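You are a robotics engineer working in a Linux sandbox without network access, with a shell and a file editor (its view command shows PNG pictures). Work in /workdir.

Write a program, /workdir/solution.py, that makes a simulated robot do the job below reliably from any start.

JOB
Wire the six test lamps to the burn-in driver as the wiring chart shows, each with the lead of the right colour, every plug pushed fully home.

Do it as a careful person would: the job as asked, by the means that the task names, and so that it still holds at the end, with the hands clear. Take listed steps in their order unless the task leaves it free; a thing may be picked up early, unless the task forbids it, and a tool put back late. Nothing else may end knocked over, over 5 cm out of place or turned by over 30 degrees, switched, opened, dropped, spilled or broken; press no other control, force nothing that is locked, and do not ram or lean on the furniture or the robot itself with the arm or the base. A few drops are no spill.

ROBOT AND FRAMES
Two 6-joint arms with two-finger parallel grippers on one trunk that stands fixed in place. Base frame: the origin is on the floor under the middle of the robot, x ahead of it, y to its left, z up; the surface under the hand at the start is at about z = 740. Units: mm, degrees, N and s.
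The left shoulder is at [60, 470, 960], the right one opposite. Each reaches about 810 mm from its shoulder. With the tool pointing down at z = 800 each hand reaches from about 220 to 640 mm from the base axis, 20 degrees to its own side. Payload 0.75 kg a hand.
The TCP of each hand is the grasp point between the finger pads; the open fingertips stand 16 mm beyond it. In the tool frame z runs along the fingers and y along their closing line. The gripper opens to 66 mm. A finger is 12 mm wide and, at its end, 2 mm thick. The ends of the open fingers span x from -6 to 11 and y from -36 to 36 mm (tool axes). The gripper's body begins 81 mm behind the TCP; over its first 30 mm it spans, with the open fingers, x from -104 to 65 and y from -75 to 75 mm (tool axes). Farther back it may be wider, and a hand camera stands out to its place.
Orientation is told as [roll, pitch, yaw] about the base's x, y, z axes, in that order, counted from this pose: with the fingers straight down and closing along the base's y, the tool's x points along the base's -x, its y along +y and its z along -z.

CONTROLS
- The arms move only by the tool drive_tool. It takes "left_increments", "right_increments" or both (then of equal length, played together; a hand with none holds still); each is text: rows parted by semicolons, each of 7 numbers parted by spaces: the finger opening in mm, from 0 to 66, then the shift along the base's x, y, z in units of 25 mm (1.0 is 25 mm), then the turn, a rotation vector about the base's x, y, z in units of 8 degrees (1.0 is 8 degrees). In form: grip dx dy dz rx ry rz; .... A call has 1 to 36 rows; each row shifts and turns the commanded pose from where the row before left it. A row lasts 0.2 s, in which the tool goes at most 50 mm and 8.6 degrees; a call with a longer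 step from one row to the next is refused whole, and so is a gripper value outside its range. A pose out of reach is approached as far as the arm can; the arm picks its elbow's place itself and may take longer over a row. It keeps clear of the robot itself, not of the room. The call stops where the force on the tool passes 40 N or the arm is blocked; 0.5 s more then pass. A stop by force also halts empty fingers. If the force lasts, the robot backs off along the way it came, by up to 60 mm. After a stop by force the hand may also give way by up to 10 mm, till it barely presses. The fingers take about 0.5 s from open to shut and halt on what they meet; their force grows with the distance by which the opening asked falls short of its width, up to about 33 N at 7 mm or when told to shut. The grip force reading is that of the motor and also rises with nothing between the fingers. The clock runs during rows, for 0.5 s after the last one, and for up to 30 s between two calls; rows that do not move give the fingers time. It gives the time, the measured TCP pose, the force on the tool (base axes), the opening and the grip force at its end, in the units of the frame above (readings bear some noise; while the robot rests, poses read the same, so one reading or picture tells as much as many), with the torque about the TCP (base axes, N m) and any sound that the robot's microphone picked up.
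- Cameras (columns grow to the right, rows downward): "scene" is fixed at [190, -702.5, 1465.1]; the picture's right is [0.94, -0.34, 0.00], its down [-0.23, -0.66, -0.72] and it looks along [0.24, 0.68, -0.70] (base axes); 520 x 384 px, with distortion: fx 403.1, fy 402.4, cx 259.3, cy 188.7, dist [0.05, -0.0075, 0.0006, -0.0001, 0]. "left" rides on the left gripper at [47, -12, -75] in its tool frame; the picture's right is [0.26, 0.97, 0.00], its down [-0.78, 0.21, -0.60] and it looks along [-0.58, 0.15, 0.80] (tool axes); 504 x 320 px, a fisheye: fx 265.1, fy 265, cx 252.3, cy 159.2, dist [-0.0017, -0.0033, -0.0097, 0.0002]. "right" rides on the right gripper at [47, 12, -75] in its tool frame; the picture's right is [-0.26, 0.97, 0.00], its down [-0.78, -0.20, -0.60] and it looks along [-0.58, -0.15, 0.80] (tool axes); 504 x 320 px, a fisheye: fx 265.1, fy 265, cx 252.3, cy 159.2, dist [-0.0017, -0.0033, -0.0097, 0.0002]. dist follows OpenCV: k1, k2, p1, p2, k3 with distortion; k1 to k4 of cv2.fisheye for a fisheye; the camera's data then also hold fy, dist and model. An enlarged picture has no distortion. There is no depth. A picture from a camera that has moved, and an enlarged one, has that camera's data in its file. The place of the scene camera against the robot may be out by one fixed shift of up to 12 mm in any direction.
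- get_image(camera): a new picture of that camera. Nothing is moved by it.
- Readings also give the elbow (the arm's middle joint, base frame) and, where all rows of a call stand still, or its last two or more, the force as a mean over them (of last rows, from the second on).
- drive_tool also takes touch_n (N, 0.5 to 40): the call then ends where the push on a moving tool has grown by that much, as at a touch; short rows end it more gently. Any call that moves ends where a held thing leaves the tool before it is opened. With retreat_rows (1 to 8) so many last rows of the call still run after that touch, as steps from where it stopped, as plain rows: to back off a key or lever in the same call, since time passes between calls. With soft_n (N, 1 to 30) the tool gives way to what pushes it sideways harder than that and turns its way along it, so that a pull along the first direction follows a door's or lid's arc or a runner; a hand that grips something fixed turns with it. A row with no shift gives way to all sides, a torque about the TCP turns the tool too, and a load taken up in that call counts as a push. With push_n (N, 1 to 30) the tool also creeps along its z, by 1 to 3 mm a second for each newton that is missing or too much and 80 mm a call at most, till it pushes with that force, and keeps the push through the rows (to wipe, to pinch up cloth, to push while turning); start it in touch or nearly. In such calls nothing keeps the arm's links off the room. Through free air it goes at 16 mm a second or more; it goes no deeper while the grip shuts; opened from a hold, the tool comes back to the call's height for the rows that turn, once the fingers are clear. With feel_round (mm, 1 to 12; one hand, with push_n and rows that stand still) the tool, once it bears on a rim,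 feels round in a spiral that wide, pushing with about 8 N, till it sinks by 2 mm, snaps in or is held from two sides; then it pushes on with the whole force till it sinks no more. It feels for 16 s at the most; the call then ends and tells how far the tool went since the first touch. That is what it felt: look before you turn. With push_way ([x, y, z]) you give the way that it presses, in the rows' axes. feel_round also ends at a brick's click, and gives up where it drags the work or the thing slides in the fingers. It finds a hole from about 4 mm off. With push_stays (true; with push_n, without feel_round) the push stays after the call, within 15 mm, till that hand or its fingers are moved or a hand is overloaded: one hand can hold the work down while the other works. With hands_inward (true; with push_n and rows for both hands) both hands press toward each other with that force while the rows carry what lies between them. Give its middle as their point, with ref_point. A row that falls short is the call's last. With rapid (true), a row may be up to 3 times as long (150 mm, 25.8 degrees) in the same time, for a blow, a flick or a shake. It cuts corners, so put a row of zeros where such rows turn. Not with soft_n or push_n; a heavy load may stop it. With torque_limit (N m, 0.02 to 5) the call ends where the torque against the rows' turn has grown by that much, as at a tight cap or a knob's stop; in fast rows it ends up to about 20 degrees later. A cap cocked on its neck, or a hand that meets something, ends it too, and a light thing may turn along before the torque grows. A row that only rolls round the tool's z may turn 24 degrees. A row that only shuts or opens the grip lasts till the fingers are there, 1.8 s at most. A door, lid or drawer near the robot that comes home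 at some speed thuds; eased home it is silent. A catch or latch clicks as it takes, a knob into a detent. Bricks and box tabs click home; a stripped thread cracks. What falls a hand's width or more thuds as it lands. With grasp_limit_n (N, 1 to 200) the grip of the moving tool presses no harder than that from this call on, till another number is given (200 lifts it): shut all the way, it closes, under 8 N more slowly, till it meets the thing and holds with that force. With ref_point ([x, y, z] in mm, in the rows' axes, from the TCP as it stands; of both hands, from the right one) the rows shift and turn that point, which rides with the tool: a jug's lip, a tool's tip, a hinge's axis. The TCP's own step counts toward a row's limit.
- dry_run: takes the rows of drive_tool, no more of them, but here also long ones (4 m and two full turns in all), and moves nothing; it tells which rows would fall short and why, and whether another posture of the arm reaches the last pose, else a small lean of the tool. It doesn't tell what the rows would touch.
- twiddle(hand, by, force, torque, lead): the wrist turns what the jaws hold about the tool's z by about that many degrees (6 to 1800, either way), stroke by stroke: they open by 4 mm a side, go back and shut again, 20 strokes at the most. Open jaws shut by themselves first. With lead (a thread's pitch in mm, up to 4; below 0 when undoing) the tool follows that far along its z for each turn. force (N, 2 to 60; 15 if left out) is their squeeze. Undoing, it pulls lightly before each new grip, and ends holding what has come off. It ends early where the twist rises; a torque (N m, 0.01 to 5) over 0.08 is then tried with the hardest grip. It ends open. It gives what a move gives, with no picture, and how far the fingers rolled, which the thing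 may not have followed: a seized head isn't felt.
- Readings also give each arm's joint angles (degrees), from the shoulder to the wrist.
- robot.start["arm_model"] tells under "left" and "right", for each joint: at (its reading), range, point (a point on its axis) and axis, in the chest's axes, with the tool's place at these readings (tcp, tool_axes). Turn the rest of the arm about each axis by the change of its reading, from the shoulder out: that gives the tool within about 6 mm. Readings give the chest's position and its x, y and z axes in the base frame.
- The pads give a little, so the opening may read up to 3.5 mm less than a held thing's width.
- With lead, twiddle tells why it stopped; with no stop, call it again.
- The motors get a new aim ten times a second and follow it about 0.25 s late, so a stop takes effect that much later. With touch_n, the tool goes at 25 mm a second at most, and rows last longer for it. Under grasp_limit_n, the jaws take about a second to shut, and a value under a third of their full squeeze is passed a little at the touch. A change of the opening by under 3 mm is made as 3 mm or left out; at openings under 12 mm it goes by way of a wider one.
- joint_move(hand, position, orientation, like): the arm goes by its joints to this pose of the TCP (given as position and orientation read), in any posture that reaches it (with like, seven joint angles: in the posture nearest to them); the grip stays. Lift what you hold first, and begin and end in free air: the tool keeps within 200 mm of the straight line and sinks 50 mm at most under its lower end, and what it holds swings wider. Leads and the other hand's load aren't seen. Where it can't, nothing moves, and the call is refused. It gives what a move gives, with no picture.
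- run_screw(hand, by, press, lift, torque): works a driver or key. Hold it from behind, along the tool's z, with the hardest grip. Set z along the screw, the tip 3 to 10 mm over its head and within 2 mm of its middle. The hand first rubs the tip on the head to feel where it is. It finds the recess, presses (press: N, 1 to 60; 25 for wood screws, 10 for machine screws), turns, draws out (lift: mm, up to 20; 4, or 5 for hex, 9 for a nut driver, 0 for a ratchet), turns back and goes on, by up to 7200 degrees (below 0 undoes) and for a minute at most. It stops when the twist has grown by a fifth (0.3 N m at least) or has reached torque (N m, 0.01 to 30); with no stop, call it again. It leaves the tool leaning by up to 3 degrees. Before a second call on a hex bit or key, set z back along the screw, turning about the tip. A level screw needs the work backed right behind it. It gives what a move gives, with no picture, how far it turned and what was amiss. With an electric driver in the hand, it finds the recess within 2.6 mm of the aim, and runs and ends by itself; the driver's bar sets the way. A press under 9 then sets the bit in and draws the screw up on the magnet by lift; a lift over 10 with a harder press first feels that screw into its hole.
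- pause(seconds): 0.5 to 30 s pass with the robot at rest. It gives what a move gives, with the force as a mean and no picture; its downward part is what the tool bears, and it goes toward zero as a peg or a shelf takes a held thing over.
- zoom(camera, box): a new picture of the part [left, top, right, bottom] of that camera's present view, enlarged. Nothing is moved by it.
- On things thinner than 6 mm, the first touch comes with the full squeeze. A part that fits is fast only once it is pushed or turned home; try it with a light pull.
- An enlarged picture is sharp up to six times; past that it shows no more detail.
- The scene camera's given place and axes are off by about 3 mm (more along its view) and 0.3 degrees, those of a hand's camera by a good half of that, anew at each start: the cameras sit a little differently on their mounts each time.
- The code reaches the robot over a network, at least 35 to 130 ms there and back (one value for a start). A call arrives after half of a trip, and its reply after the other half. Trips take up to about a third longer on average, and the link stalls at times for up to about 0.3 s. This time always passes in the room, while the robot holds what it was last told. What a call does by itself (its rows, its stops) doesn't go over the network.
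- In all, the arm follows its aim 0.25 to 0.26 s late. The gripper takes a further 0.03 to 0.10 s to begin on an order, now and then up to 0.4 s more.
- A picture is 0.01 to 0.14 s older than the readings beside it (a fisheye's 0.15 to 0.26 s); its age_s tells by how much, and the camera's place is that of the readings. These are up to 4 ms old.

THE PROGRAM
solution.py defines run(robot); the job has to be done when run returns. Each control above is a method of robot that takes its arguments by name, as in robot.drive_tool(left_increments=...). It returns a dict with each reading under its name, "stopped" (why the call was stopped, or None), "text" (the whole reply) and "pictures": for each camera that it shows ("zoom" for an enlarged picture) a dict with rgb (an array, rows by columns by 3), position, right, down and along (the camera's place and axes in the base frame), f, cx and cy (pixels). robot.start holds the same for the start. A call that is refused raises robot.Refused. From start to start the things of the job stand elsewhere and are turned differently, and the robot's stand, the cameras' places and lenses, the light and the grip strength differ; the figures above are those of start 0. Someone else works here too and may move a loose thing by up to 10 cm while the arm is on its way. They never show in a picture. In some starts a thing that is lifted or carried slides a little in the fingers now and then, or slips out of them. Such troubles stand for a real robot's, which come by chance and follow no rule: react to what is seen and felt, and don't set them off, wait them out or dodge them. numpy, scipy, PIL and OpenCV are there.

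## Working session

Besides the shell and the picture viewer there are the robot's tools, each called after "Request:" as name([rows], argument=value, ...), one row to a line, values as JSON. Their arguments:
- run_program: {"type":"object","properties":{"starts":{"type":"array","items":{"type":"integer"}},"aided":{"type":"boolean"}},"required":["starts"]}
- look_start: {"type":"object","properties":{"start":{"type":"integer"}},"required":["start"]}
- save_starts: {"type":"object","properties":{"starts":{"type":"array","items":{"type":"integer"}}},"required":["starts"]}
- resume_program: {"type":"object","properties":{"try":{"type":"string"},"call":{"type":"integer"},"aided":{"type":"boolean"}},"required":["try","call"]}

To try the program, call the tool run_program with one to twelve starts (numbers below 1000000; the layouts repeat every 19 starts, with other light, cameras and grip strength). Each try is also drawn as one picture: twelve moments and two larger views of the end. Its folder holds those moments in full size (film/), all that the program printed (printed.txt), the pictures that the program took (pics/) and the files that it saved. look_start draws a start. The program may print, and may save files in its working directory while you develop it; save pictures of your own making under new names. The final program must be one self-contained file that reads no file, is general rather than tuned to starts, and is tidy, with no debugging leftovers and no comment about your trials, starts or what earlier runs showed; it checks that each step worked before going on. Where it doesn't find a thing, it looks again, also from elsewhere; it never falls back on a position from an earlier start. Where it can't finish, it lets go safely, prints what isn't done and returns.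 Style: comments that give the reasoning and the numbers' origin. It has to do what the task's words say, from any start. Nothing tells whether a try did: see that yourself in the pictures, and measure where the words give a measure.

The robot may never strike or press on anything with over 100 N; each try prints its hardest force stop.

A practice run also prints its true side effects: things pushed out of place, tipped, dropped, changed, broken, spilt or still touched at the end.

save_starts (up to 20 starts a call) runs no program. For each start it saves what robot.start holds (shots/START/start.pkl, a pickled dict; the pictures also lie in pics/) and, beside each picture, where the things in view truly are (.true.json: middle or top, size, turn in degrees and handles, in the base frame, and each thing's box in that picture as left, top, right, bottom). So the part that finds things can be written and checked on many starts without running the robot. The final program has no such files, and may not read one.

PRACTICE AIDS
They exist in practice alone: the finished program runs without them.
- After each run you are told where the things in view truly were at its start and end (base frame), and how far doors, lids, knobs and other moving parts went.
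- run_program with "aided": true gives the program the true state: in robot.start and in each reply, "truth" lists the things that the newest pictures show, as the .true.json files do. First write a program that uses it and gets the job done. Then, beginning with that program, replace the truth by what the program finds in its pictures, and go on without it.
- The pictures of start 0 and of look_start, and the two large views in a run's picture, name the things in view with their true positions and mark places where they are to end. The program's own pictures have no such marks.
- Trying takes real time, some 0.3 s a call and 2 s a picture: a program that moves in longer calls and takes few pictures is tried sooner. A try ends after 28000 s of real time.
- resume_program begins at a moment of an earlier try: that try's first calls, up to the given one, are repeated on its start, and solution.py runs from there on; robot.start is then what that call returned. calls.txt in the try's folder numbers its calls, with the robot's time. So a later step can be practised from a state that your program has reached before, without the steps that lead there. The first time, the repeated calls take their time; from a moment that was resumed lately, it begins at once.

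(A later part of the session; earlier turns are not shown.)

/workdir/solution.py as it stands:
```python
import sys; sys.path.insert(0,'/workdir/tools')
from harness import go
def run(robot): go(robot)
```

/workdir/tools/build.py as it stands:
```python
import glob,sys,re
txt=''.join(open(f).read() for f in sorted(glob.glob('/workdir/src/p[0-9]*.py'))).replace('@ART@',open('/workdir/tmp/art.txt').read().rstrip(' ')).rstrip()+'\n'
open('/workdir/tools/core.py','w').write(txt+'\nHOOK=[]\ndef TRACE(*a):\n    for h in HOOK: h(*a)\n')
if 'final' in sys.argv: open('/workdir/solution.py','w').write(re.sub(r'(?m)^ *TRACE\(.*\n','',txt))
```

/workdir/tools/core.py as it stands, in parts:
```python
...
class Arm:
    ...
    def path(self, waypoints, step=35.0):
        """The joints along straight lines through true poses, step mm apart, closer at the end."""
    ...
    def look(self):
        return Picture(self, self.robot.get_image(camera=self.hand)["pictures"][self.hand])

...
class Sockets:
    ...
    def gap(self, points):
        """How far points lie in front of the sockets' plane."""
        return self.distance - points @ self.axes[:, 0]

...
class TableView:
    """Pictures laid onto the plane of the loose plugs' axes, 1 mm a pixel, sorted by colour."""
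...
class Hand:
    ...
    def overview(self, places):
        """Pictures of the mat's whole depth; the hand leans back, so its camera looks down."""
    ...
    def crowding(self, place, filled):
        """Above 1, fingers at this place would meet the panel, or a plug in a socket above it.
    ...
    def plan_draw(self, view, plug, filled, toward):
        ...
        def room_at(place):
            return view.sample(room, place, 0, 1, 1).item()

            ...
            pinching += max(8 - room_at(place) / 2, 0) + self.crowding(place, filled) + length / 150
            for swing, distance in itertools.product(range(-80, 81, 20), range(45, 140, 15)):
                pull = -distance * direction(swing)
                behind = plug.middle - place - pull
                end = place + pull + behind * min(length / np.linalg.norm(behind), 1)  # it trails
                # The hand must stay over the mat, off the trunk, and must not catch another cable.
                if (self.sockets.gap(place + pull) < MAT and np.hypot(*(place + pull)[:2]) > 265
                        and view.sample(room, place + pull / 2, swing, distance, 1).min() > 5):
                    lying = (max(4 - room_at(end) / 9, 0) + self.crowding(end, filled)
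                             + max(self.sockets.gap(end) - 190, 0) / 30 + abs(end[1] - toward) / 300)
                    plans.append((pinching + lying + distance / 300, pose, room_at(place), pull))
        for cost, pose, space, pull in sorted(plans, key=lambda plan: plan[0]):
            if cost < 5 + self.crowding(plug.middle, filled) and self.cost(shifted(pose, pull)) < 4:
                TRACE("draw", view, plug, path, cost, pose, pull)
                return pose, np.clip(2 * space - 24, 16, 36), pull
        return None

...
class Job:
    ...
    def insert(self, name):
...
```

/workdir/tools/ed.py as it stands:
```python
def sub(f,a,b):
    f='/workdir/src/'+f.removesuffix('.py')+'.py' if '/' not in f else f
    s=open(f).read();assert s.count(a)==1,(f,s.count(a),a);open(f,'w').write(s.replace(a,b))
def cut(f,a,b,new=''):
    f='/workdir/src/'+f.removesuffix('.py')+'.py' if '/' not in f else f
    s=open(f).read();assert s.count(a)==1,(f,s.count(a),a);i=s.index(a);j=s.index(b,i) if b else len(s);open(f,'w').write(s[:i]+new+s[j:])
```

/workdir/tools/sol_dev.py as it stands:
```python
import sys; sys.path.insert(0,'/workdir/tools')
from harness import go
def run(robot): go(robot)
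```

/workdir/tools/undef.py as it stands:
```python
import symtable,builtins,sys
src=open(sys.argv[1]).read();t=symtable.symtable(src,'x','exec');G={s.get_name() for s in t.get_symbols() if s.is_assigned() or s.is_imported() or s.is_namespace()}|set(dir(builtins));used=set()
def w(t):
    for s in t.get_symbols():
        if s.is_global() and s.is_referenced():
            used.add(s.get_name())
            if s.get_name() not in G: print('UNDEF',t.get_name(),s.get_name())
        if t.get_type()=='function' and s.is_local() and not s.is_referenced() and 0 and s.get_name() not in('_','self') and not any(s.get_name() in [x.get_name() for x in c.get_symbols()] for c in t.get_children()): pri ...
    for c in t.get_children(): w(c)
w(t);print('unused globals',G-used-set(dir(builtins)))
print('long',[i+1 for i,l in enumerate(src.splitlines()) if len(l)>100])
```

View /workdir/runs/034_start1905/film.png

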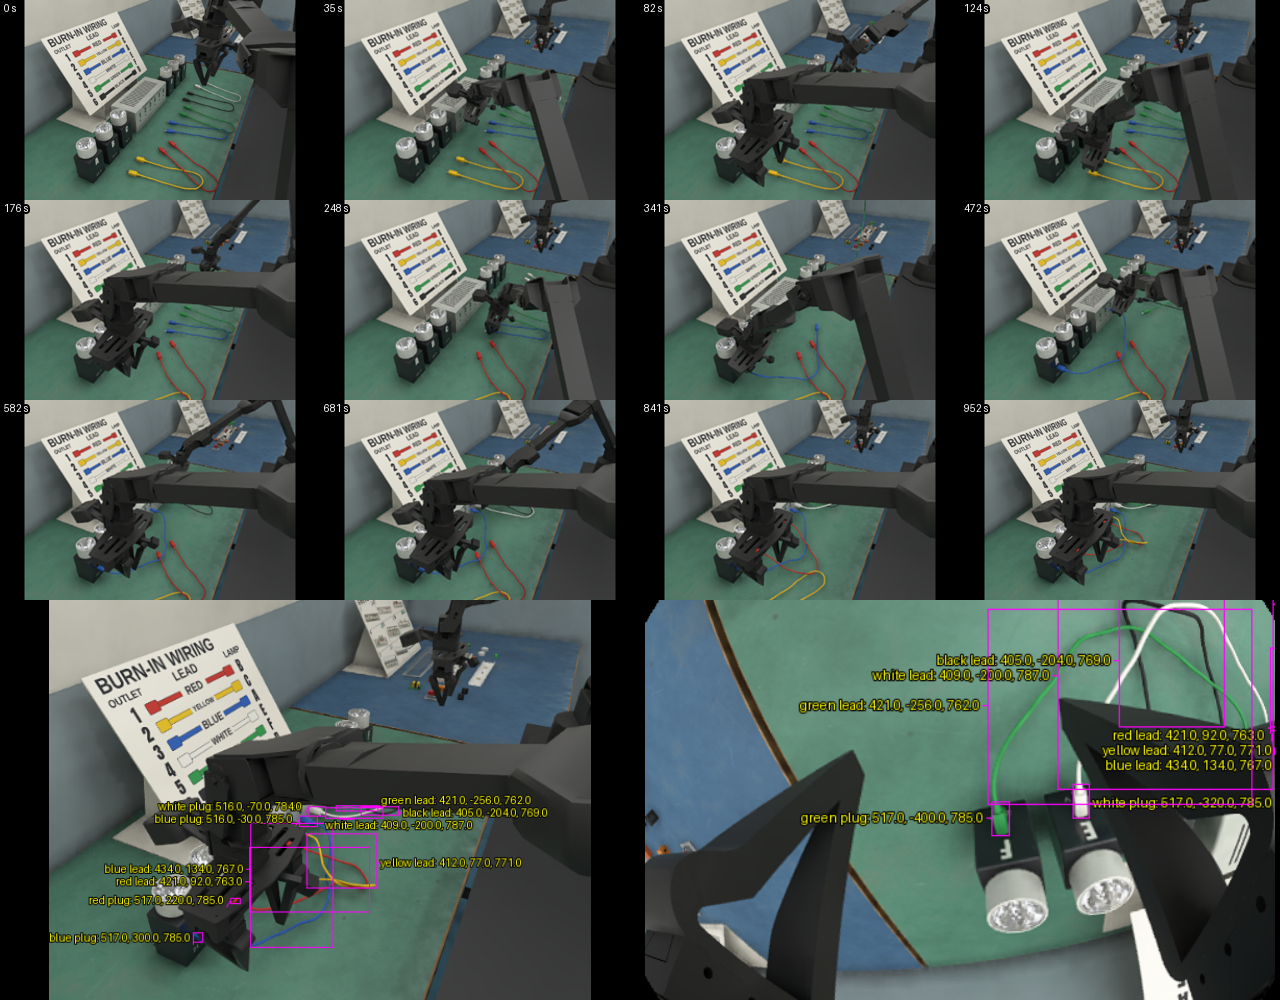

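```bash
cd /workdir && cp -r src tmp/src_v7 && cat src/p1_base.py src/p5_outline.py; sed -n 1,95p src/p3_rig.py; awk 'length>100 && !/TRACE/ {print FILENAME": "FNR": "$0}' src/*.py
```

```text
"""Wire six test lamps to the burn-in driver as the wiring chart shows.

1. Each hand looks along the row of sockets. The labels over the holes give the sockets'
   places and, in the same fit, how far each arm truly is from its readings.
2. The chart is read: which outlet and which lamp belong to each colour.
3. Plug by plug: find it, take it by its sides, measure how it lies in the fingers, set its
   pin into the hole, and push while twisting a little until it is heard to snap home.

Units are mm, degrees and N. Places are in the base frame unless said otherwise.
"""
import collections
import contextlib
import functools
import itertools

import cv2
import numpy as np
from scipy.optimize import least_squares, linear_sum_assignment
from scipy.spatial.transform import Rotation

X, Y, Z = np.eye(3)
TOOL_DOWN = np.diag([-1.0, 1.0, -1.0])  # the tool's axes at orientation [0, 0, 0]
TABLE = 740.0                           # from the task
FINGERTIP = 16.0                        # beyond the TCP, from the task

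# Sizes of the parts, measured in enlarged pictures.
SOCKET_HEIGHT = 45.0    # the holes over the table
LABEL_HEIGHT = 26.0     # the middle of a label's drawing below, over its hole
GLYPH_CELL = 1.5        # one character of that drawing, on the lamps and the driver
# A finger as two convex parts, blade and root (tool axes, y from its inner face).
FINGER_TIP = [(8, 0, 16), (-3, 0, 16), (8, 2, 16)]
FINGER_WAIST = [(20, 0, -26), (20, 19, -26), (-13, 0, -26)]
FINGER_PARTS = (np.array(FINGER_TIP + FINGER_WAIST),
                np.array(FINGER_WAIST + [(28, 3, -36), (28, 27, -36), (36, 60, -50),
                                         (20, 60, -75), (20, 3, -72), (-20, 0, -62)]))
GLYPH_ROWS = {
    @ART@}


def parse_glyphs():
    """The drawings as ink shares from 0 to 1, with a blank column on each side."""
    glyphs = {}
    for names, text in GLYPH_ROWS.items():
        for name, rows in zip(names, zip(*(line.split() for line in text.strip().splitlines()))):
            glyphs[name] = np.float32([[".-+*#".index(c) / 4 for c in f".{row}."] for row in rows])
    return glyphs


GLYPHS = parse_glyphs()
OUTLETS, LAMPS = GLYPH_ROWS


class Setback(Exception):
    """A step did not work; the caller may try it another way."""


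# ---------------------------------------------------------------- geometry and pictures

def unit(v):
    return v / np.linalg.norm(v, axis=-1, keepdims=True)


def turn(vector):
    """Rotation matrix of a rotation vector in degrees."""
    return Rotation.from_rotvec(vector, degrees=True).as_matrix()


def turn_between(before, after):
    return Rotation.from_matrix(after @ before.T).as_rotvec(degrees=True)


def hand_axes(pitch=0.0, roll=0.0, heading=0.0):
    """Tool axes: fingers swung forward by pitch, then rolled about the heading."""
    return turn(heading * Z) @ turn(roll * X) @ turn(-pitch * Y) @ TOOL_DOWN


def direction(heading):
    return np.array([np.cos(np.radians(heading)), np.sin(np.radians(heading)), 0.0])


def wrap(angle):
    return (angle + 180.0) % 360.0 - 180.0


def disc(size):
    return cv2.getStructuringElement(cv2.MORPH_ELLIPSE, (size, size))


def peak(scores):
    """Best score, and its place (column, row) from the map's middle, between pixels."""
    _, best, _, (u, v) = cv2.minMaxLoc(scores[1:-1, 1:-1])
    lines = scores[v + 1, u:u + 3], scores[v:v + 3, u + 1]
    fine = [0.5 * (a - c) / min(a + c - 2 * b, -1e-6) for a, b, c in lines]
    return best, np.array([u, v]) + np.clip(fine, -1, 1) + 1.5 - np.array(scores.shape[::-1]) / 2


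def correlate(image, template):
    """Normalised correlation; a faint chequer keeps blank areas from matching."""
    chequer = (np.indices(image.shape).sum(axis=0) % 2 * 6).astype(np.float32)
    return cv2.matchTemplate(image + chequer, template, cv2.TM_CCOEFF_NORMED)


class Picture:
    """A hand camera's picture, with the camera's true place as far as it is known."""

    def __init__(self, arm, data):
        self.arm, self.joints, self.opening = arm, arm.read_joints, arm.opening
        self.rgb = np.asarray(data["rgb"], np.float32)
        self.grey = self.rgb.mean(axis=2)
        self.focal = np.array([data["f"], data.get("fy", data["f"])])
        self.centre = np.array([data["cx"], data["cy"]])
        self.fisheye = data["dist"] if data.get("model") == "fisheye" else None
        axes = Rotation.from_matrix(np.array([data[k] for k in ("right", "down", "along")]).T)
        tcp, tool = arm.forward(self.joints)
        self.mount = (np.array(data["position"]) - tcp) @ tool
        self.mount_axes = tool.T @ axes.as_matrix()
        self.place()

    def place(self):
        self.position, self.axes = self.arm.camera_pose(
            self.joints, self.mount, self.mount_axes, self.arm.errors)

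    def project(self, points):
        local = (points - self.position) @ self.axes
        side, depth = local[..., :2], local[..., 2:]
        if self.fisheye is None:
            return side / np.maximum(depth, 1.0) * self.focal + self.centre
        radius = np.linalg.norm(side, axis=-1, keepdims=True) + 1e-9
        angle = np.arctan2(radius, depth)
        bent = angle * np.polyval([*self.fisheye[3::-1], 1.0], np.minimum(angle, 1.2) ** 2)
        return side / radius * bent * self.focal + self.centre

    def shows(self, points, margin=0):
        pixels = self.project(points)
        size = np.array(self.grey.shape[::-1])
        return np.all((pixels >= margin) & (pixels <= size - 1 - margin), axis=-1)

    def sample(self, image, points):
        """What the image (rgb, grey or a mask of the same size) shows at a grid of points."""
        pixels = self.project(points).astype(np.float32)
        return cv2.remap(image, pixels, None, cv2.INTER_LINEAR, borderMode=cv2.BORDER_REPLICATE)

    def finger_mask(self, margin, shift=0.0, sides=(-1, 1)):
        """Where the fingers are in the picture, widened by margin (mm at the fingertips)."""
        mask = np.zeros(self.grey.shape, np.uint8)
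        for side, part in itertools.product(sides, FINGER_PARTS):
            corners = (part + self.opening / 2 * Y) * [1, side, 1] + shift * Y
            places = self.position + (corners - self.mount) @ self.mount_axes @ self.axes.T
            cv2.fillConvexPoly(mask, cv2.convexHull(np.int32(self.project(places))), 1)
        size = 2 * int(margin * self.focal[0] / 95) + 1  # the tips are 95 mm from the camera
        return cv2.dilate(mask, disc(size))

    def clear(self, points):
        """Which points of a grid are in the picture and not behind a finger."""
        return self.shows(points, 2) & (self.sample(self.finger_mask(2.0), points) == 0)


def plane_grid(middle, right, down, columns, rows):
    """Points of a plane round its middle; right and down are the steps of one pixel."""
    u = np.arange(columns) - (columns - 1) / 2
    v = np.arange(rows) - (rows - 1) / 2
    return middle + u[None, :, None] * right + v[:, None, None] * down


def edge_map(image, faint):
    """Each edge's direction as cosine and sine of the doubled angle; all clear edges count 1."""
    smooth = cv2.GaussianBlur(image, (0, 0), 1.0)
    right, down = (np.atleast_3d(cv2.Sobel(smooth, -1, *order)) for order in ((1, 0), (0, 1)))
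    cosine, sine, strength = (part.sum(axis=2) for part in (
        right ** 2 - down ** 2, 2 * right * down, right ** 2 + down ** 2))
    return np.dstack([cosine, sine]) / (cv2.dilate(strength, np.ones((5, 5))) + faint)[..., None]


def fit_outline(picture, front, axes, tilts):
    """Fit a plug's outline to an enlarged picture, near a guessed pose and at its height.

    Gives the share of the outline that was found, the front face's place, and which of the
    tilts (pin up) suits the outline's shortening. A large tilt, or a plug that stands on its
    corner, has to fit clearly better.
    """
    size, border = 168, 16
    shrink = size / picture.grey.shape[1]
    small = cv2.resize(picture.rgb, None, fx=shrink, fy=shrink, interpolation=cv2.INTER_AREA)
    edges = np.pad(edge_map(np.log(small + 20), 0.3), [(border, border)] * 2 + [(0, 0)])
    ahead, _, up = axes.T

    def likeness(middle, tilt, roll):
        tilted = axes @ turn(-tilt * Y) @ turn(roll * X)
        drawing = np.zeros(picture.grey.shape, np.uint8)
        for shape in BODY_SHAPE, SLEEVE_SHAPE:
            pixels = picture.project(middle + (shape + BODY / 2 * X) @ tilted.T)
            cv2.fillConvexPoly(drawing, cv2.convexHull(np.int32(16 * pixels)), 255, shift=4)
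        drawing = cv2.resize(drawing, small.shape[1::-1], interpolation=cv2.INTER_AREA)
        outline = edge_map(np.float32(drawing), 1e5)
        scores = cv2.matchTemplate(edges, outline, cv2.TM_CCORR) / (np.sum(outline ** 2) + 1)
        score, shift = peak(scores)
        sight = middle - picture.position
        depth = sight @ picture.axes[:, 2]
        seen = sight + picture.axes[:, :2] @ (shift * depth / shrink / picture.focal)
        score -= abs(tilt) / 150 + roll / 900
        return score, tilt, picture.position + seen * (sight @ up) / (seen @ up)

    starts = [front + (slid - BODY / 2) * ahead for slid in (-8, 0, 8)]
    for _ in range(3):
        fits = itertools.starmap(likeness, itertools.product(starts, tilts, (0, 45)))
        score, tilt, middle = max(fits, key=lambda fit: fit[0])
        starts = [middle]
    return score, middle + BODY / 2 * axes @ turn(-tilt * Y)[:, 0], tilt


# ---------------------------------------------------------------- the row of sockets

def label_template(name, enlarge=1):
    """Lamp letters are light on dark, outlet numbers dark on light."""
    ink = cv2.resize(GLYPHS[name], None, fx=enlarge, fy=enlarge, interpolation=cv2.INTER_CUBIC)
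    return ink if name in LAMPS else -ink


def spot_labels(picture):
    """Labels anywhere in a picture, as {name: place}; their size tells their distance."""
    best = {}
    for distance in 120.0 * 1.07 ** np.arange(17):
        middle = (picture.position[0] + distance) * X + (TABLE + SOCKET_HEIGHT + LABEL_HEIGHT) * Z
        grid = plane_grid(middle, -GLYPH_CELL * Y, -GLYPH_CELL * Z, 720, 90)
        face = picture.sample(picture.grey, grid)
        for name, ink in GLYPHS.items():
            _, score, _, (u, v) = cv2.minMaxLoc(correlate(face, label_template(name)))
            if score > best.get(name, (0.72,))[0]:
                best[name] = score, grid[v:v + ink.shape[0], u:u + ink.shape[1]].mean(axis=(0, 1))
    rays = {name: unit(place - picture.position) for name, (_, place) in best.items()}
    # Where two glyphs claim one spot the better one stays. The labels stand in one line, so
    # the rays to them lie in one plane: take the plane that holds most.
    names = [a for a in best if not any(
        best[b][0] > best[a][0] and np.linalg.norm(rays[a] - rays[b]) < 0.03 for b in best)]
    planes = [unit(np.cross(rays[a], rays[b])) for a, b in itertools.combinations(names, 2)]
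    lines = [[name for name in names if abs(rays[name] @ plane) < 0.02] for plane in planes]
    return {name: best[name][1] for name in max(lines, key=len, default=[])}


class Sockets:
    """The row of holes as one arm sees it, fitted together with that arm's errors.

    The holes are level and in one upright plane. Each arm has its own fit, so what is left of
    its errors is the same when it looks and when it reaches.
    """

    def __init__(self, arm):
        self.arm = arm
        self.distance, self.heading = None, 0.0  # of that plane, from the base
        self.table = TABLE
        self.along = {}      # each hole's place along the plane, to the left
        self.trust = {}      # how well its label was seen, in pictures from 150 mm away
        self.sightings = {}  # picture: {name: ray to its label, in the camera's axes}

    @property
    def axes(self):
        """Columns: into the holes, to the left, up."""
        return turn(self.heading * Z)

    def point(self, gap, along, height):
        return self.axes @ [self.distance - gap, along, self.table + height]

    def hole(self, name):
        return self.point(0.0, self.along[name], SOCKET_HEIGHT)

    def gap(self, points):
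        """How far points lie in front of the sockets' plane."""
        return self.distance - points @ self.axes[:, 0]

    def discover(self, picture):
        """Make a first fit from a picture that shows at least four labels in line."""
        found = spot_labels(picture)
        if len(found) >= 4:
            self.distance = np.median([place[0] for place in found.values()])
            self.sightings = {picture: {name: unit(place - picture.position) @ picture.axes
                                        for name, place in found.items()}}
            self.fit()

    def match(self, picture, reach, gap=0.0):
        """Sight the labels along the row, within reach (mm) of their height, 0.5 mm a pixel."""
        inward, left, _ = self.axes.T
        rows, columns = label_template(LAMPS[0], 3).shape
        middle = self.point(gap, picture.position @ left, SOCKET_HEIGHT + LABEL_HEIGHT)
        grid = plane_grid(middle, -0.5 * left, -0.5 * Z, 1800, rows + 4 * reach)
        face, clear = picture.sample(picture.grey, grid), picture.clear(grid)
        scores = np.array([correlate(face, label_template(name, 3)) for name in GLYPHS])
        level = scores.max(axis=(0, 1))[3:-3]
        seen = {}
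        while level.max() > 0.85:
            u = level.argmax()
            level[max(u - columns, 0):u + columns] = 0.0
            which = scores[:, :, u:u + 7].max(axis=(1, 2)).argmax()
            _, (right, down) = peak(scores[which, :, u:u + 7])
            top = round(2 * reach + down)
            place = grid[:, u + 3:u + 3 + columns].mean(axis=(0, 1)) - (right * left + down * Z) / 2
            ray = unit(place - picture.position)
            if ray @ inward > 0.4 and clear[top:top + rows, u + 5:u + 1 + columns].all():
                seen.setdefault(list(GLYPHS)[which], ray @ picture.axes)
        return seen

    def vote(self):
        """Put each label where most pictures read it, near ones counting more; drop the rest."""
        inward, left, _ = self.axes.T
        votes = []
        for picture, seen in self.sightings.items():
src/p6_hand.py: 88:         up, over = ([(np.r_[p[:2], level], a)] if p[2] < level - 2 else [] for p, a in (start, pose))
src/p6_hand.py: 195:                              + max(self.sockets.gap(end) - 190, 0) / 30 + abs(end[1] - toward) / 300)
src/p6_hand.py: 207:         view = TableView([arm.look(), *self.overview(behind[1] + np.array([-45, 45]))], self.sockets)
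```

```bash
cd /workdir && python3 - <<'E'
import sys; sys.path.insert(0,'tools')
from ed import *
J='p7_job';H='p6_hand';B='p1_base'
cut(B,'3. Plug by plug','Units are mm','''3. While all leads are loose, the two outermost are laid aside and hooked ones are parted, so
   that few plugs get buried under wired cables.
4. Plug by plug: find it, draw it into the open if need be, take it by its sides, measure how
   it lies in the fingers, set its pin into the hole, and push it till it is heard to snap home.
5. All plugs are looked over once more, and the hands go up and away.

''')
sub(H,'''        up, over = ([(np.r_[p[:2], level], a)] if p[2] < level - 2 else [] for p, a in (start, pose))
''','''        up, over = ([(np.r_[place[:2], level], axes)] if place[2] < level - 2 else []
                    for place, axes in (start, pose))
''')
sub(H,'''                    lying = (max(4 - room_at(end) / 9, 0) + self.crowding(end, filled)
                             + max(self.sockets.gap(end) - 190, 0) / 30 + abs(end[1] - toward) / 300)
''','''                    lying = max(4 - room_at(end) / 9, 0) + self.crowding(end, filled)
                    lying += max(self.sockets.gap(end) - 190, 0) / 30 + abs(end[1] - toward) / 300
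''')
sub(H,'''        view = TableView([arm.look(), *self.overview(behind[1] + np.array([-45, 45]))], self.sockets)
''','''        pictures = [arm.look(), *self.overview(behind[1] + np.array([-45, 45]))]
        view = TableView(pictures, self.sockets)
''')
E
python3 tools/build.py; python3 tools/build.py final; python3 tools/undef.py solution.py; awk 'length>100 {print FNR": "$0}' solution.py; grep -n -i -E 'trace|debug' solution.py; wc solution.py
```

```text
unused globals {'run', 'CORNERS'}
long []
 1811 11477 93862 solution.py
```

Request:
run_program(starts=[3802,3807,3808,3810,3811,3814])

```text
start 3802: the program ran to its end; ended at 795 s after 611 calls; force stops 0; side effects: none; picture: runs/035_start3802/film.png
truly, at the start (base frame, mm): red lead middle [345.0, 186.0, 743.0]; red plug middle [469.0, 157.0, 747.0], turned -117.0 degrees; red plug middle [442.0, 104.0, 747.0], turned -117.0 degrees; yellow lead middle [356.0, 289.0, 743.0]; yellow plug middle [480.0, 318.0, 747.0], turned -90.0 degrees; yellow plug middle [479.0, 258.0, 747.0], turned -90.0 degrees; blue lead middle [315.0, 59.0, 743.0]; blue plug middle [442.0, 48.0, 747.0], turned -109.0 degrees; blue plug middle [423.0, -9.0, 747.0], turned -109.0 degrees; white lead middle [313.0, -301.0, 743.0]; white plug middle [440.0, -308.0, 747.0], turned -107.0 degrees; white plug middle [423.0, -365.0, 747.0], turned -107.0 degrees; green lead middle [279.0, -95.0, 743.0]; green plug middle [404.0, -71.0, 747.0], turned -93.0 degrees; green plug middle [401.0, -131.0, 747.0], turned -93.0 degrees; black lead middle [277.0, -217.0, 743.0]
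truly, at the end (base frame, mm): red lead middle [402.0, 133.0, 758.0]; red plug middle [517.0, 220.0, 785.0], turned -90.0 degrees; red plug middle [516.0, 50.0, 784.0], turned -90.0 degrees; yellow lead middle [397.0, 71.0, 764.0]; yellow plug middle [517.0, 140.0, 785.0], turned -89.0 degrees; yellow plug middle [516.0, 10.0, 784.0], turned -90.0 degrees; blue lead middle [431.0, 134.0, 766.0]; blue plug middle [517.0, 300.0, 785.0], turned -89.0 degrees; blue plug middle [517.0, -30.0, 785.0], turned -91.0 degrees; white lead middle [410.0, -194.0, 767.0]; white plug middle [516.0, -70.0, 784.0], turned -88.0 degrees; white plug middle [517.0, -320.0, 785.0], turned -90.0 degrees; green lead middle [420.0, -254.0, 765.0]; green plug middle [517.0, -110.0, 785.0], turned -89.0 degrees; green plug middle [517.0, -400.0, 785.0], turned -90.0 degrees; black lead middle [396.0, -195.0, 761.0]
chart: {'red': ('1', 'B'), 'yellow': ('2', 'C'), 'blue': ('3', 'A'), 'green': ('5', 'F'), 'white': ('4', 'E'), 'black': ('6', 'D')}
All twelve plugs are home.

start 3807: the program ran to its end; ended at 826 s after 612 calls; force stops 0; side effects: none; picture: runs/035_start3807/film.png
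truly, at the start (base frame, mm): red lead middle [344.0, 168.0, 743.0]; red plug middle [470.0, 183.0, 747.0], turned -97.0 degrees; red plug middle [463.0, 123.0, 747.0], turned -97.0 degrees; yellow lead middle [305.0, 279.0, 743.0]; yellow plug middle [431.0, 291.0, 747.0], turned -98.0 degrees; yellow plug middle [423.0, 232.0, 747.0], turned -98.0 degrees; blue lead middle [295.0, 5.0, 743.0]; blue plug middle [409.0, 63.0, 747.0], turned -77.0 degrees; blue plug middle [422.0, 4.0, 747.0], turned -77.0 degrees; white lead middle [313.0, -367.0, 743.0]; white plug middle [435.0, -331.0, 747.0], turned -87.0 degrees; white plug middle [438.0, -391.0, 747.0], turned -87.0 degrees; green lead middle [317.0, -109.0, 743.0]; green plug middle [438.0, -71.0, 747.0], turned -86.0 degrees; green plug middle [442.0, -131.0, 747.0], turned -86.0 degrees; black lead middle [288.0, -273.0, 743.0]
truly, at the end (base frame, mm): red lead middle [402.0, 134.0, 759.0]; red plug middle [517.0, 220.0, 785.0], turned -90.0 degrees; red plug middle [517.0, 50.0, 785.0], turned -90.0 degrees; yellow lead middle [397.0, 72.0, 764.0]; yellow plug middle [517.0, 140.0, 785.0], turned -90.0 degrees; blue lead middle [431.0, 135.0, 768.0]; blue plug middle [517.0, 300.0, 785.0], turned -90.0 degrees; blue plug middle [517.0, -30.0, 785.0], turned -91.0 degrees; white lead middle [410.0, -195.0, 765.0]; white plug middle [517.0, -71.0, 785.0], turned -88.0 degrees; white plug middle [516.0, -320.0, 784.0], turned -88.0 degrees; green lead middle [420.0, -255.0, 765.0]; green plug middle [517.0, -110.0, 785.0], turned -89.0 degrees; green plug middle [517.0, -400.0, 785.0], turned -90.0 degrees; black lead middle [397.0, -188.0, 760.0]; red filter middle [410.0, 661.0, 746.0], turned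 -90.0 degrees
chart: {'red': ('1', 'B'), 'yellow': ('2', 'C'), 'blue': ('3', 'A'), 'green': ('5', 'F'), 'white': ('4', 'E'), 'black': ('6', 'D')}
All twelve plugs are home.

start 3808: the program ran to its end; ended at 896 s after 639 calls; force stops 0; side effects: none; picture: runs/035_start3808/film.png
truly, at the start (base frame, mm): red lead middle [355.0, 113.0, 743.0]; red plug middle [468.0, 171.0, 747.0], turned -77.0 degrees; red plug middle [482.0, 112.0, 747.0], turned -77.0 degrees; yellow lead middle [305.0, 279.0, 743.0]; yellow plug middle [432.0, 274.0, 747.0], turned -106.0 degrees; yellow plug middle [415.0, 216.0, 747.0], turned -106.0 degrees; blue lead middle [287.0, -7.0, 743.0]; blue plug middle [406.0, 39.0, 747.0], turned -82.0 degrees; blue plug middle [414.0, -21.0, 747.0], turned -82.0 degrees; white lead middle [358.0, -348.0, 743.0]; white plug middle [485.0, -338.0, 747.0], turned -99.0 degrees; white plug middle [475.0, -397.0, 747.0], turned -99.0 degrees; green lead middle [298.0, -145.0, 743.0]; green plug middle [403.0, -73.0, 747.0], turned -69.0 degrees; green plug middle [425.0, -129.0, 747.0], turned -69.0 degrees; black lead middle [345.0, -252.0, 743.0]
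truly, at the end (base frame, mm): red lead middle [402.0, 133.0, 758.0]; red plug middle [517.0, 220.0, 785.0], turned -90.0 degrees; yellow lead middle [397.0, 72.0, 765.0]; yellow plug middle [517.0, 140.0, 785.0], turned -89.0 degrees; blue lead middle [432.0, 134.0, 767.0]; blue plug middle [517.0, 300.0, 785.0], turned -90.0 degrees; white lead middle [412.0, -207.0, 765.0]; white plug middle [517.0, -320.0, 785.0], turned -90.0 degrees; green lead middle [420.0, -255.0, 766.0]; green plug middle [517.0, -400.0, 785.0], turned -91.0 degrees; black lead middle [397.0, -196.0, 760.0]; black plug middle [517.0, -240.0, 785.0], turned -90.0 degrees; red filter middle [410.0, 661.0, 746.0], turned -90.0 degrees; spot reflector middle [505.0, 661.0, 757.0], turned -90.0 degrees; blue filter middle [410.0, 743.0, 746.0], turned -90.0 degrees; spot reflector middle [505.0, 743.0, 757.0], turned -90.0 degrees
chart: {'red': ('1', 'B'), 'yellow': ('2', 'C'), 'blue': ('3', 'A'), 'green': ('5', 'F'), 'white': ('4', 'E'), 'black': ('6', 'D')}
All twelve plugs are home.

start 3810: the program ran to its end; ended at 791 s after 617 calls; force stops 0; side effects: none; picture: runs/035_start3810/film.png
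truly, at the start (base frame, mm): red lead middle [350.0, 87.0, 743.0]; red plug middle [444.0, 173.0, 747.0], turned -61.0 degrees; red plug middle [472.0, 120.0, 747.0], turned -62.0 degrees; yellow lead middle [340.0, 342.0, 743.0]; yellow plug middle [465.0, 323.0, 747.0], turned -112.0 degrees; yellow plug middle [443.0, 267.0, 747.0], turned -112.0 degrees; blue lead middle [317.0, 7.0, 744.0]; blue plug middle [437.0, 48.0, 747.0], turned -82.0 degrees; blue plug middle [442.0, -2.0, 747.0], turned -83.0 degrees; white lead middle [302.0, -368.0, 743.0]; white plug middle [409.0, -298.0, 747.0], turned -70.0 degrees; white plug middle [429.0, -355.0, 747.0], turned -70.0 degrees; green lead middle [321.0, -113.0, 743.0]; green plug middle [437.0, -62.0, 747.0], turned -80.0 degrees; green plug middle [448.0, -122.0, 747.0], turned -80.0 degrees; black lead middle [372.0, -249.0, 743.0]
truly, at the end (base frame, mm): red lead middle [403.0, 130.0, 758.0]; red plug middle [517.0, 220.0, 785.0], turned -90.0 degrees; yellow lead middle [398.0, 73.0, 763.0]; yellow plug middle [517.0, 140.0, 785.0], turned -90.0 degrees; blue lead middle [431.0, 135.0, 767.0]; blue plug middle [517.0, 300.0, 785.0], turned -90.0 degrees; white lead middle [411.0, -195.0, 764.0]; white plug middle [517.0, -320.0, 785.0], turned -90.0 degrees; green lead middle [421.0, -255.0, 764.0]; green plug middle [517.0, -400.0, 785.0], turned -91.0 degrees; black lead middle [401.0, -171.0, 760.0]; red filter middle [410.0, 661.0, 746.0], turned -90.0 degrees; spot reflector middle [505.0, 661.0, 757.0], turned -90.0 degrees; blue filter middle [410.0, 743.0, 746.0], turned -90.0 degrees; spot reflector middle [505.0, 743.0, 757.0], turned -90.0 degrees
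chart: {'red': ('1', 'B'), 'yellow': ('2', 'C'), 'blue': ('3', 'A'), 'green': ('5', 'F'), 'white': ('4', 'E'), 'black': ('6', 'D')}
All twelve plugs are home.

start 3811: the program ran to its end; ended at 926 s after 679 calls; force stops 0; side effects: none; picture: runs/035_start3811/film.png
truly, at the start (base frame, mm): red lead middle [298.0, 105.0, 743.0]; red plug middle [420.0, 139.0, 747.0], turned -88.0 degrees; red plug middle [422.0, 79.0, 747.0], turned -88.0 degrees; yellow lead middle [337.0, 252.0, 743.0]; yellow plug middle [444.0, 320.0, 747.0], turned -71.0 degrees; yellow plug middle [463.0, 263.0, 747.0], turned -71.0 degrees; blue lead middle [336.0, -41.0, 743.0]; blue plug middle [451.0, 13.0, 747.0], turned -79.0 degrees; blue plug middle [463.0, -46.0, 747.0], turned -79.0 degrees; white lead middle [339.0, -314.0, 743.0]; white plug middle [464.0, -291.0, 747.0], turned -93.0 degrees; white plug middle [460.0, -351.0, 747.0], turned -93.0 degrees; green lead middle [346.0, -121.0, 743.0]; green plug middle [468.0, -98.0, 747.0], turned -88.0 degrees; green plug middle [470.0, -158.0, 747.0], turned -88.0 degrees; black lead middle [271.0, -182.0, 743.0]
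truly, at the end (base frame, mm): red lead middle [401.0, 131.0, 760.0]; red plug middle [517.0, 220.0, 785.0], turned -90.0 degrees; yellow lead middle [397.0, 73.0, 765.0]; yellow plug middle [517.0, 140.0, 785.0], turned -90.0 degrees; blue lead middle [433.0, 135.0, 765.0]; blue plug middle [517.0, 300.0, 785.0], turned -90.0 degrees; white lead middle [410.0, -194.0, 767.0]; white plug middle [517.0, -70.0, 785.0], turned -89.0 degrees; white plug middle [517.0, -320.0, 785.0], turned -90.0 degrees; green lead middle [421.0, -252.0, 763.0]; green plug middle [517.0, -110.0, 785.0], turned -89.0 degrees; green plug middle [517.0, -400.0, 785.0], turned -90.0 degrees; black lead middle [396.0, -195.0, 762.0]; black plug middle [517.0, -150.0, 785.0], turned -90.0 degrees; black plug middle [517.0, -240.0, 785.0], turned -90.0 degrees; red filter middle [410.0, 661.0, 746.0], turned -90.0 degrees
chart: {'red': ('1', 'B'), 'yellow': ('2', 'C'), 'blue': ('3', 'A'), 'green': ('5', 'F'), 'white': ('4', 'E'), 'black': ('6', 'D')}
the right arm stopped: stopped in row 2 (right hand): the held thing left the tool; the commanded pose is now the measured one
All twelve plugs are home.

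start 3814: the program ran to its end; ended at 846 s after 623 calls; force stops 0; side effects: none; picture: runs/035_start3814/film.png
truly, at the start (base frame, mm): red lead middle [317.0, 92.0, 743.0]; red plug middle [423.0, 162.0, 747.0], turned -70.0 degrees; red plug middle [444.0, 106.0, 747.0], turned -70.0 degrees; yellow lead middle [276.0, 318.0, 743.0]; yellow plug middle [401.0, 293.0, 747.0], turned -115.0 degrees; yellow plug middle [375.0, 239.0, 747.0], turned -115.0 degrees; blue lead middle [302.0, 11.0, 743.0]; blue plug middle [418.0, 64.0, 747.0], turned -79.0 degrees; blue plug middle [429.0, 5.0, 747.0], turned -79.0 degrees; white lead middle [342.0, -360.0, 743.0]; white plug middle [461.0, -317.0, 747.0], turned -84.0 degrees; white plug middle [468.0, -377.0, 747.0], turned -84.0 degrees; green lead middle [341.0, -102.0, 743.0]; green plug middle [455.0, -45.0, 747.0], turned -77.0 degrees; green plug middle [468.0, -103.0, 747.0], turned -77.0 degrees; black lead middle [315.0, -214.0, 743.0]
truly, at the end (base frame, mm): red lead middle [402.0, 132.0, 760.0]; red plug middle [517.0, 220.0, 785.0], turned -90.0 degrees; red plug middle [517.0, 50.0, 785.0], turned -90.0 degrees; yellow lead middle [397.0, 71.0, 765.0]; yellow plug middle [517.0, 140.0, 785.0], turned -90.0 degrees; yellow plug middle [517.0, 10.0, 785.0], turned -89.0 degrees; blue lead middle [431.0, 135.0, 769.0]; blue plug middle [517.0, 300.0, 785.0], turned -90.0 degrees; white lead middle [410.0, -194.0, 766.0]; white plug middle [517.0, -320.0, 784.0], turned -90.0 degrees; green lead middle [420.0, -255.0, 765.0]; green plug middle [517.0, -400.0, 785.0], turned -91.0 degrees; black lead middle [397.0, -201.0, 761.0]; red filter middle [410.0, 661.0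, 746.0], turned -90.0 degrees; spot reflector middle [505.0, 661.0, 757.0], turned -90.0 degrees; blue filter middle [410.0, 743.0, 746.0], turned -90.0 degrees
chart: {'red': ('1', 'B'), 'yellow': ('2', 'C'), 'blue': ('3', 'A'), 'green': ('5', 'F'), 'white': ('4', 'E'), 'black': ('6', 'D')}
All twelve plugs are home.
```

```bash
cd /workdir && ls runs/035_start3802/pics | tail -6; tail -5 runs/035_start3802/calls.txt | cut -c1-200; cat > tools/ends.py <<'E'
import sys,glob,cv2,numpy as np,re
rows=[]
for r in sys.argv[1:]:
    for d in sorted(glob.glob(f'/workdir/runs/{r}*')):
        f=sorted(glob.glob(d+'/pics/*zoom*.png'),key=lambda p:int(re.findall(r'\d+',p.split('/')[-1])[0]))[-12:]
        row=np.hstack([cv2.resize(cv2.imread(p),(132,132),interpolation=cv2.INTER_AREA) for p in f])
        cv2.putText(row,d.split('start')[1],(2,14),0,.5,(0,255,255),1);rows.append(row)
cv2.imwrite('/workdir/tmp/m.png',np.vstack(rows))
E
python3 tools/ends.py 035
```

```text
661_zoom.json
661_zoom.png
663_zoom.json
663_zoom.png
665_zoom.json
665_zoom.png
607 791.1 s drive_tool
608 791.1 s zoom
609 792.8 s drive_tool
610 792.8 s zoom
611 794.8 s drive_tool
```

View /workdir/tmp/m.png

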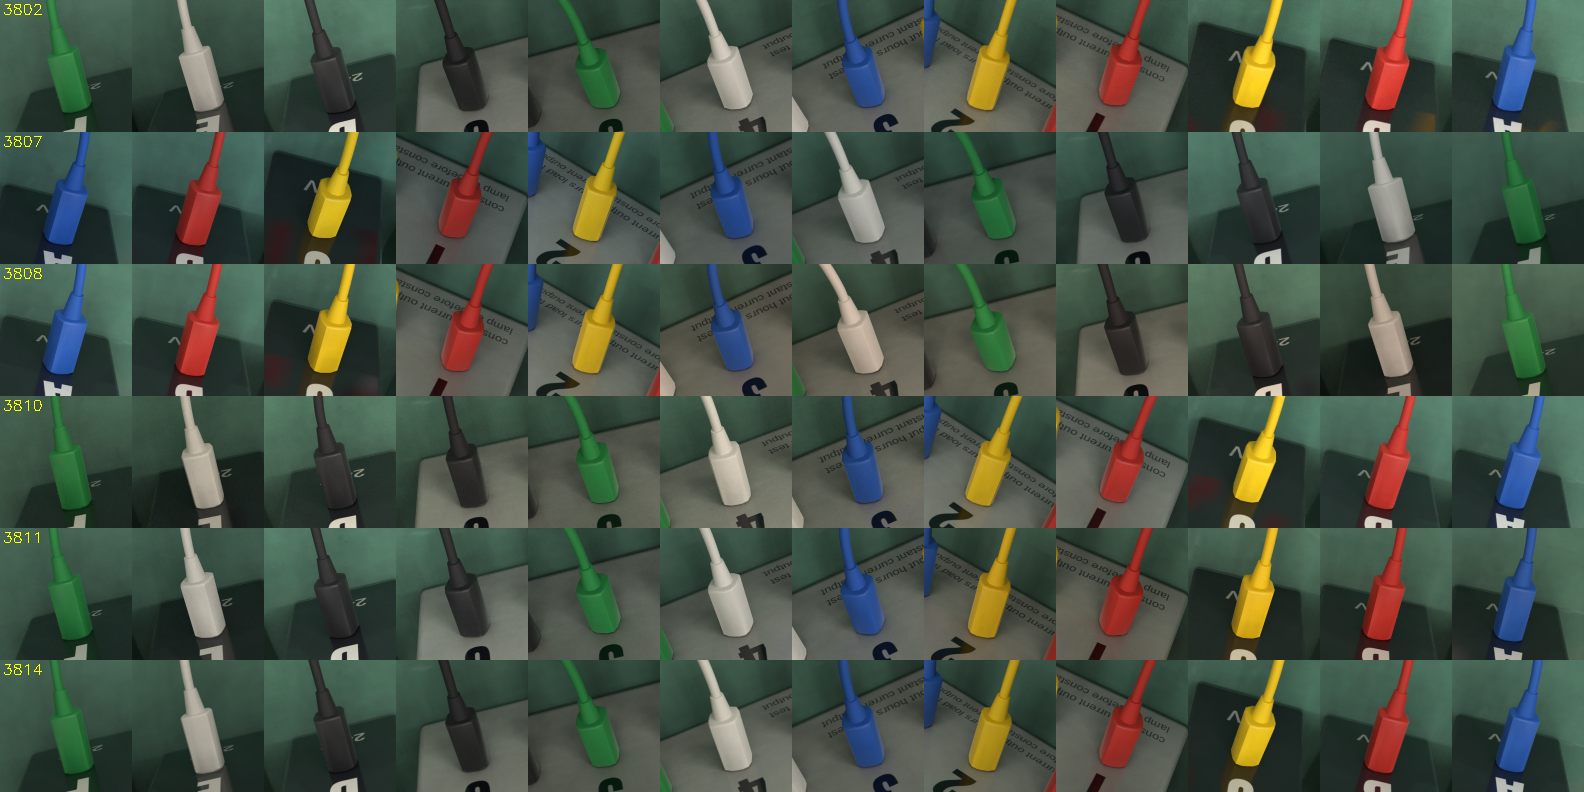

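```bash
cd /workdir && cp solution.py tmp/final_v1.py && cp tools/sol_dev.py solution.py
```

```text
(no output)
```

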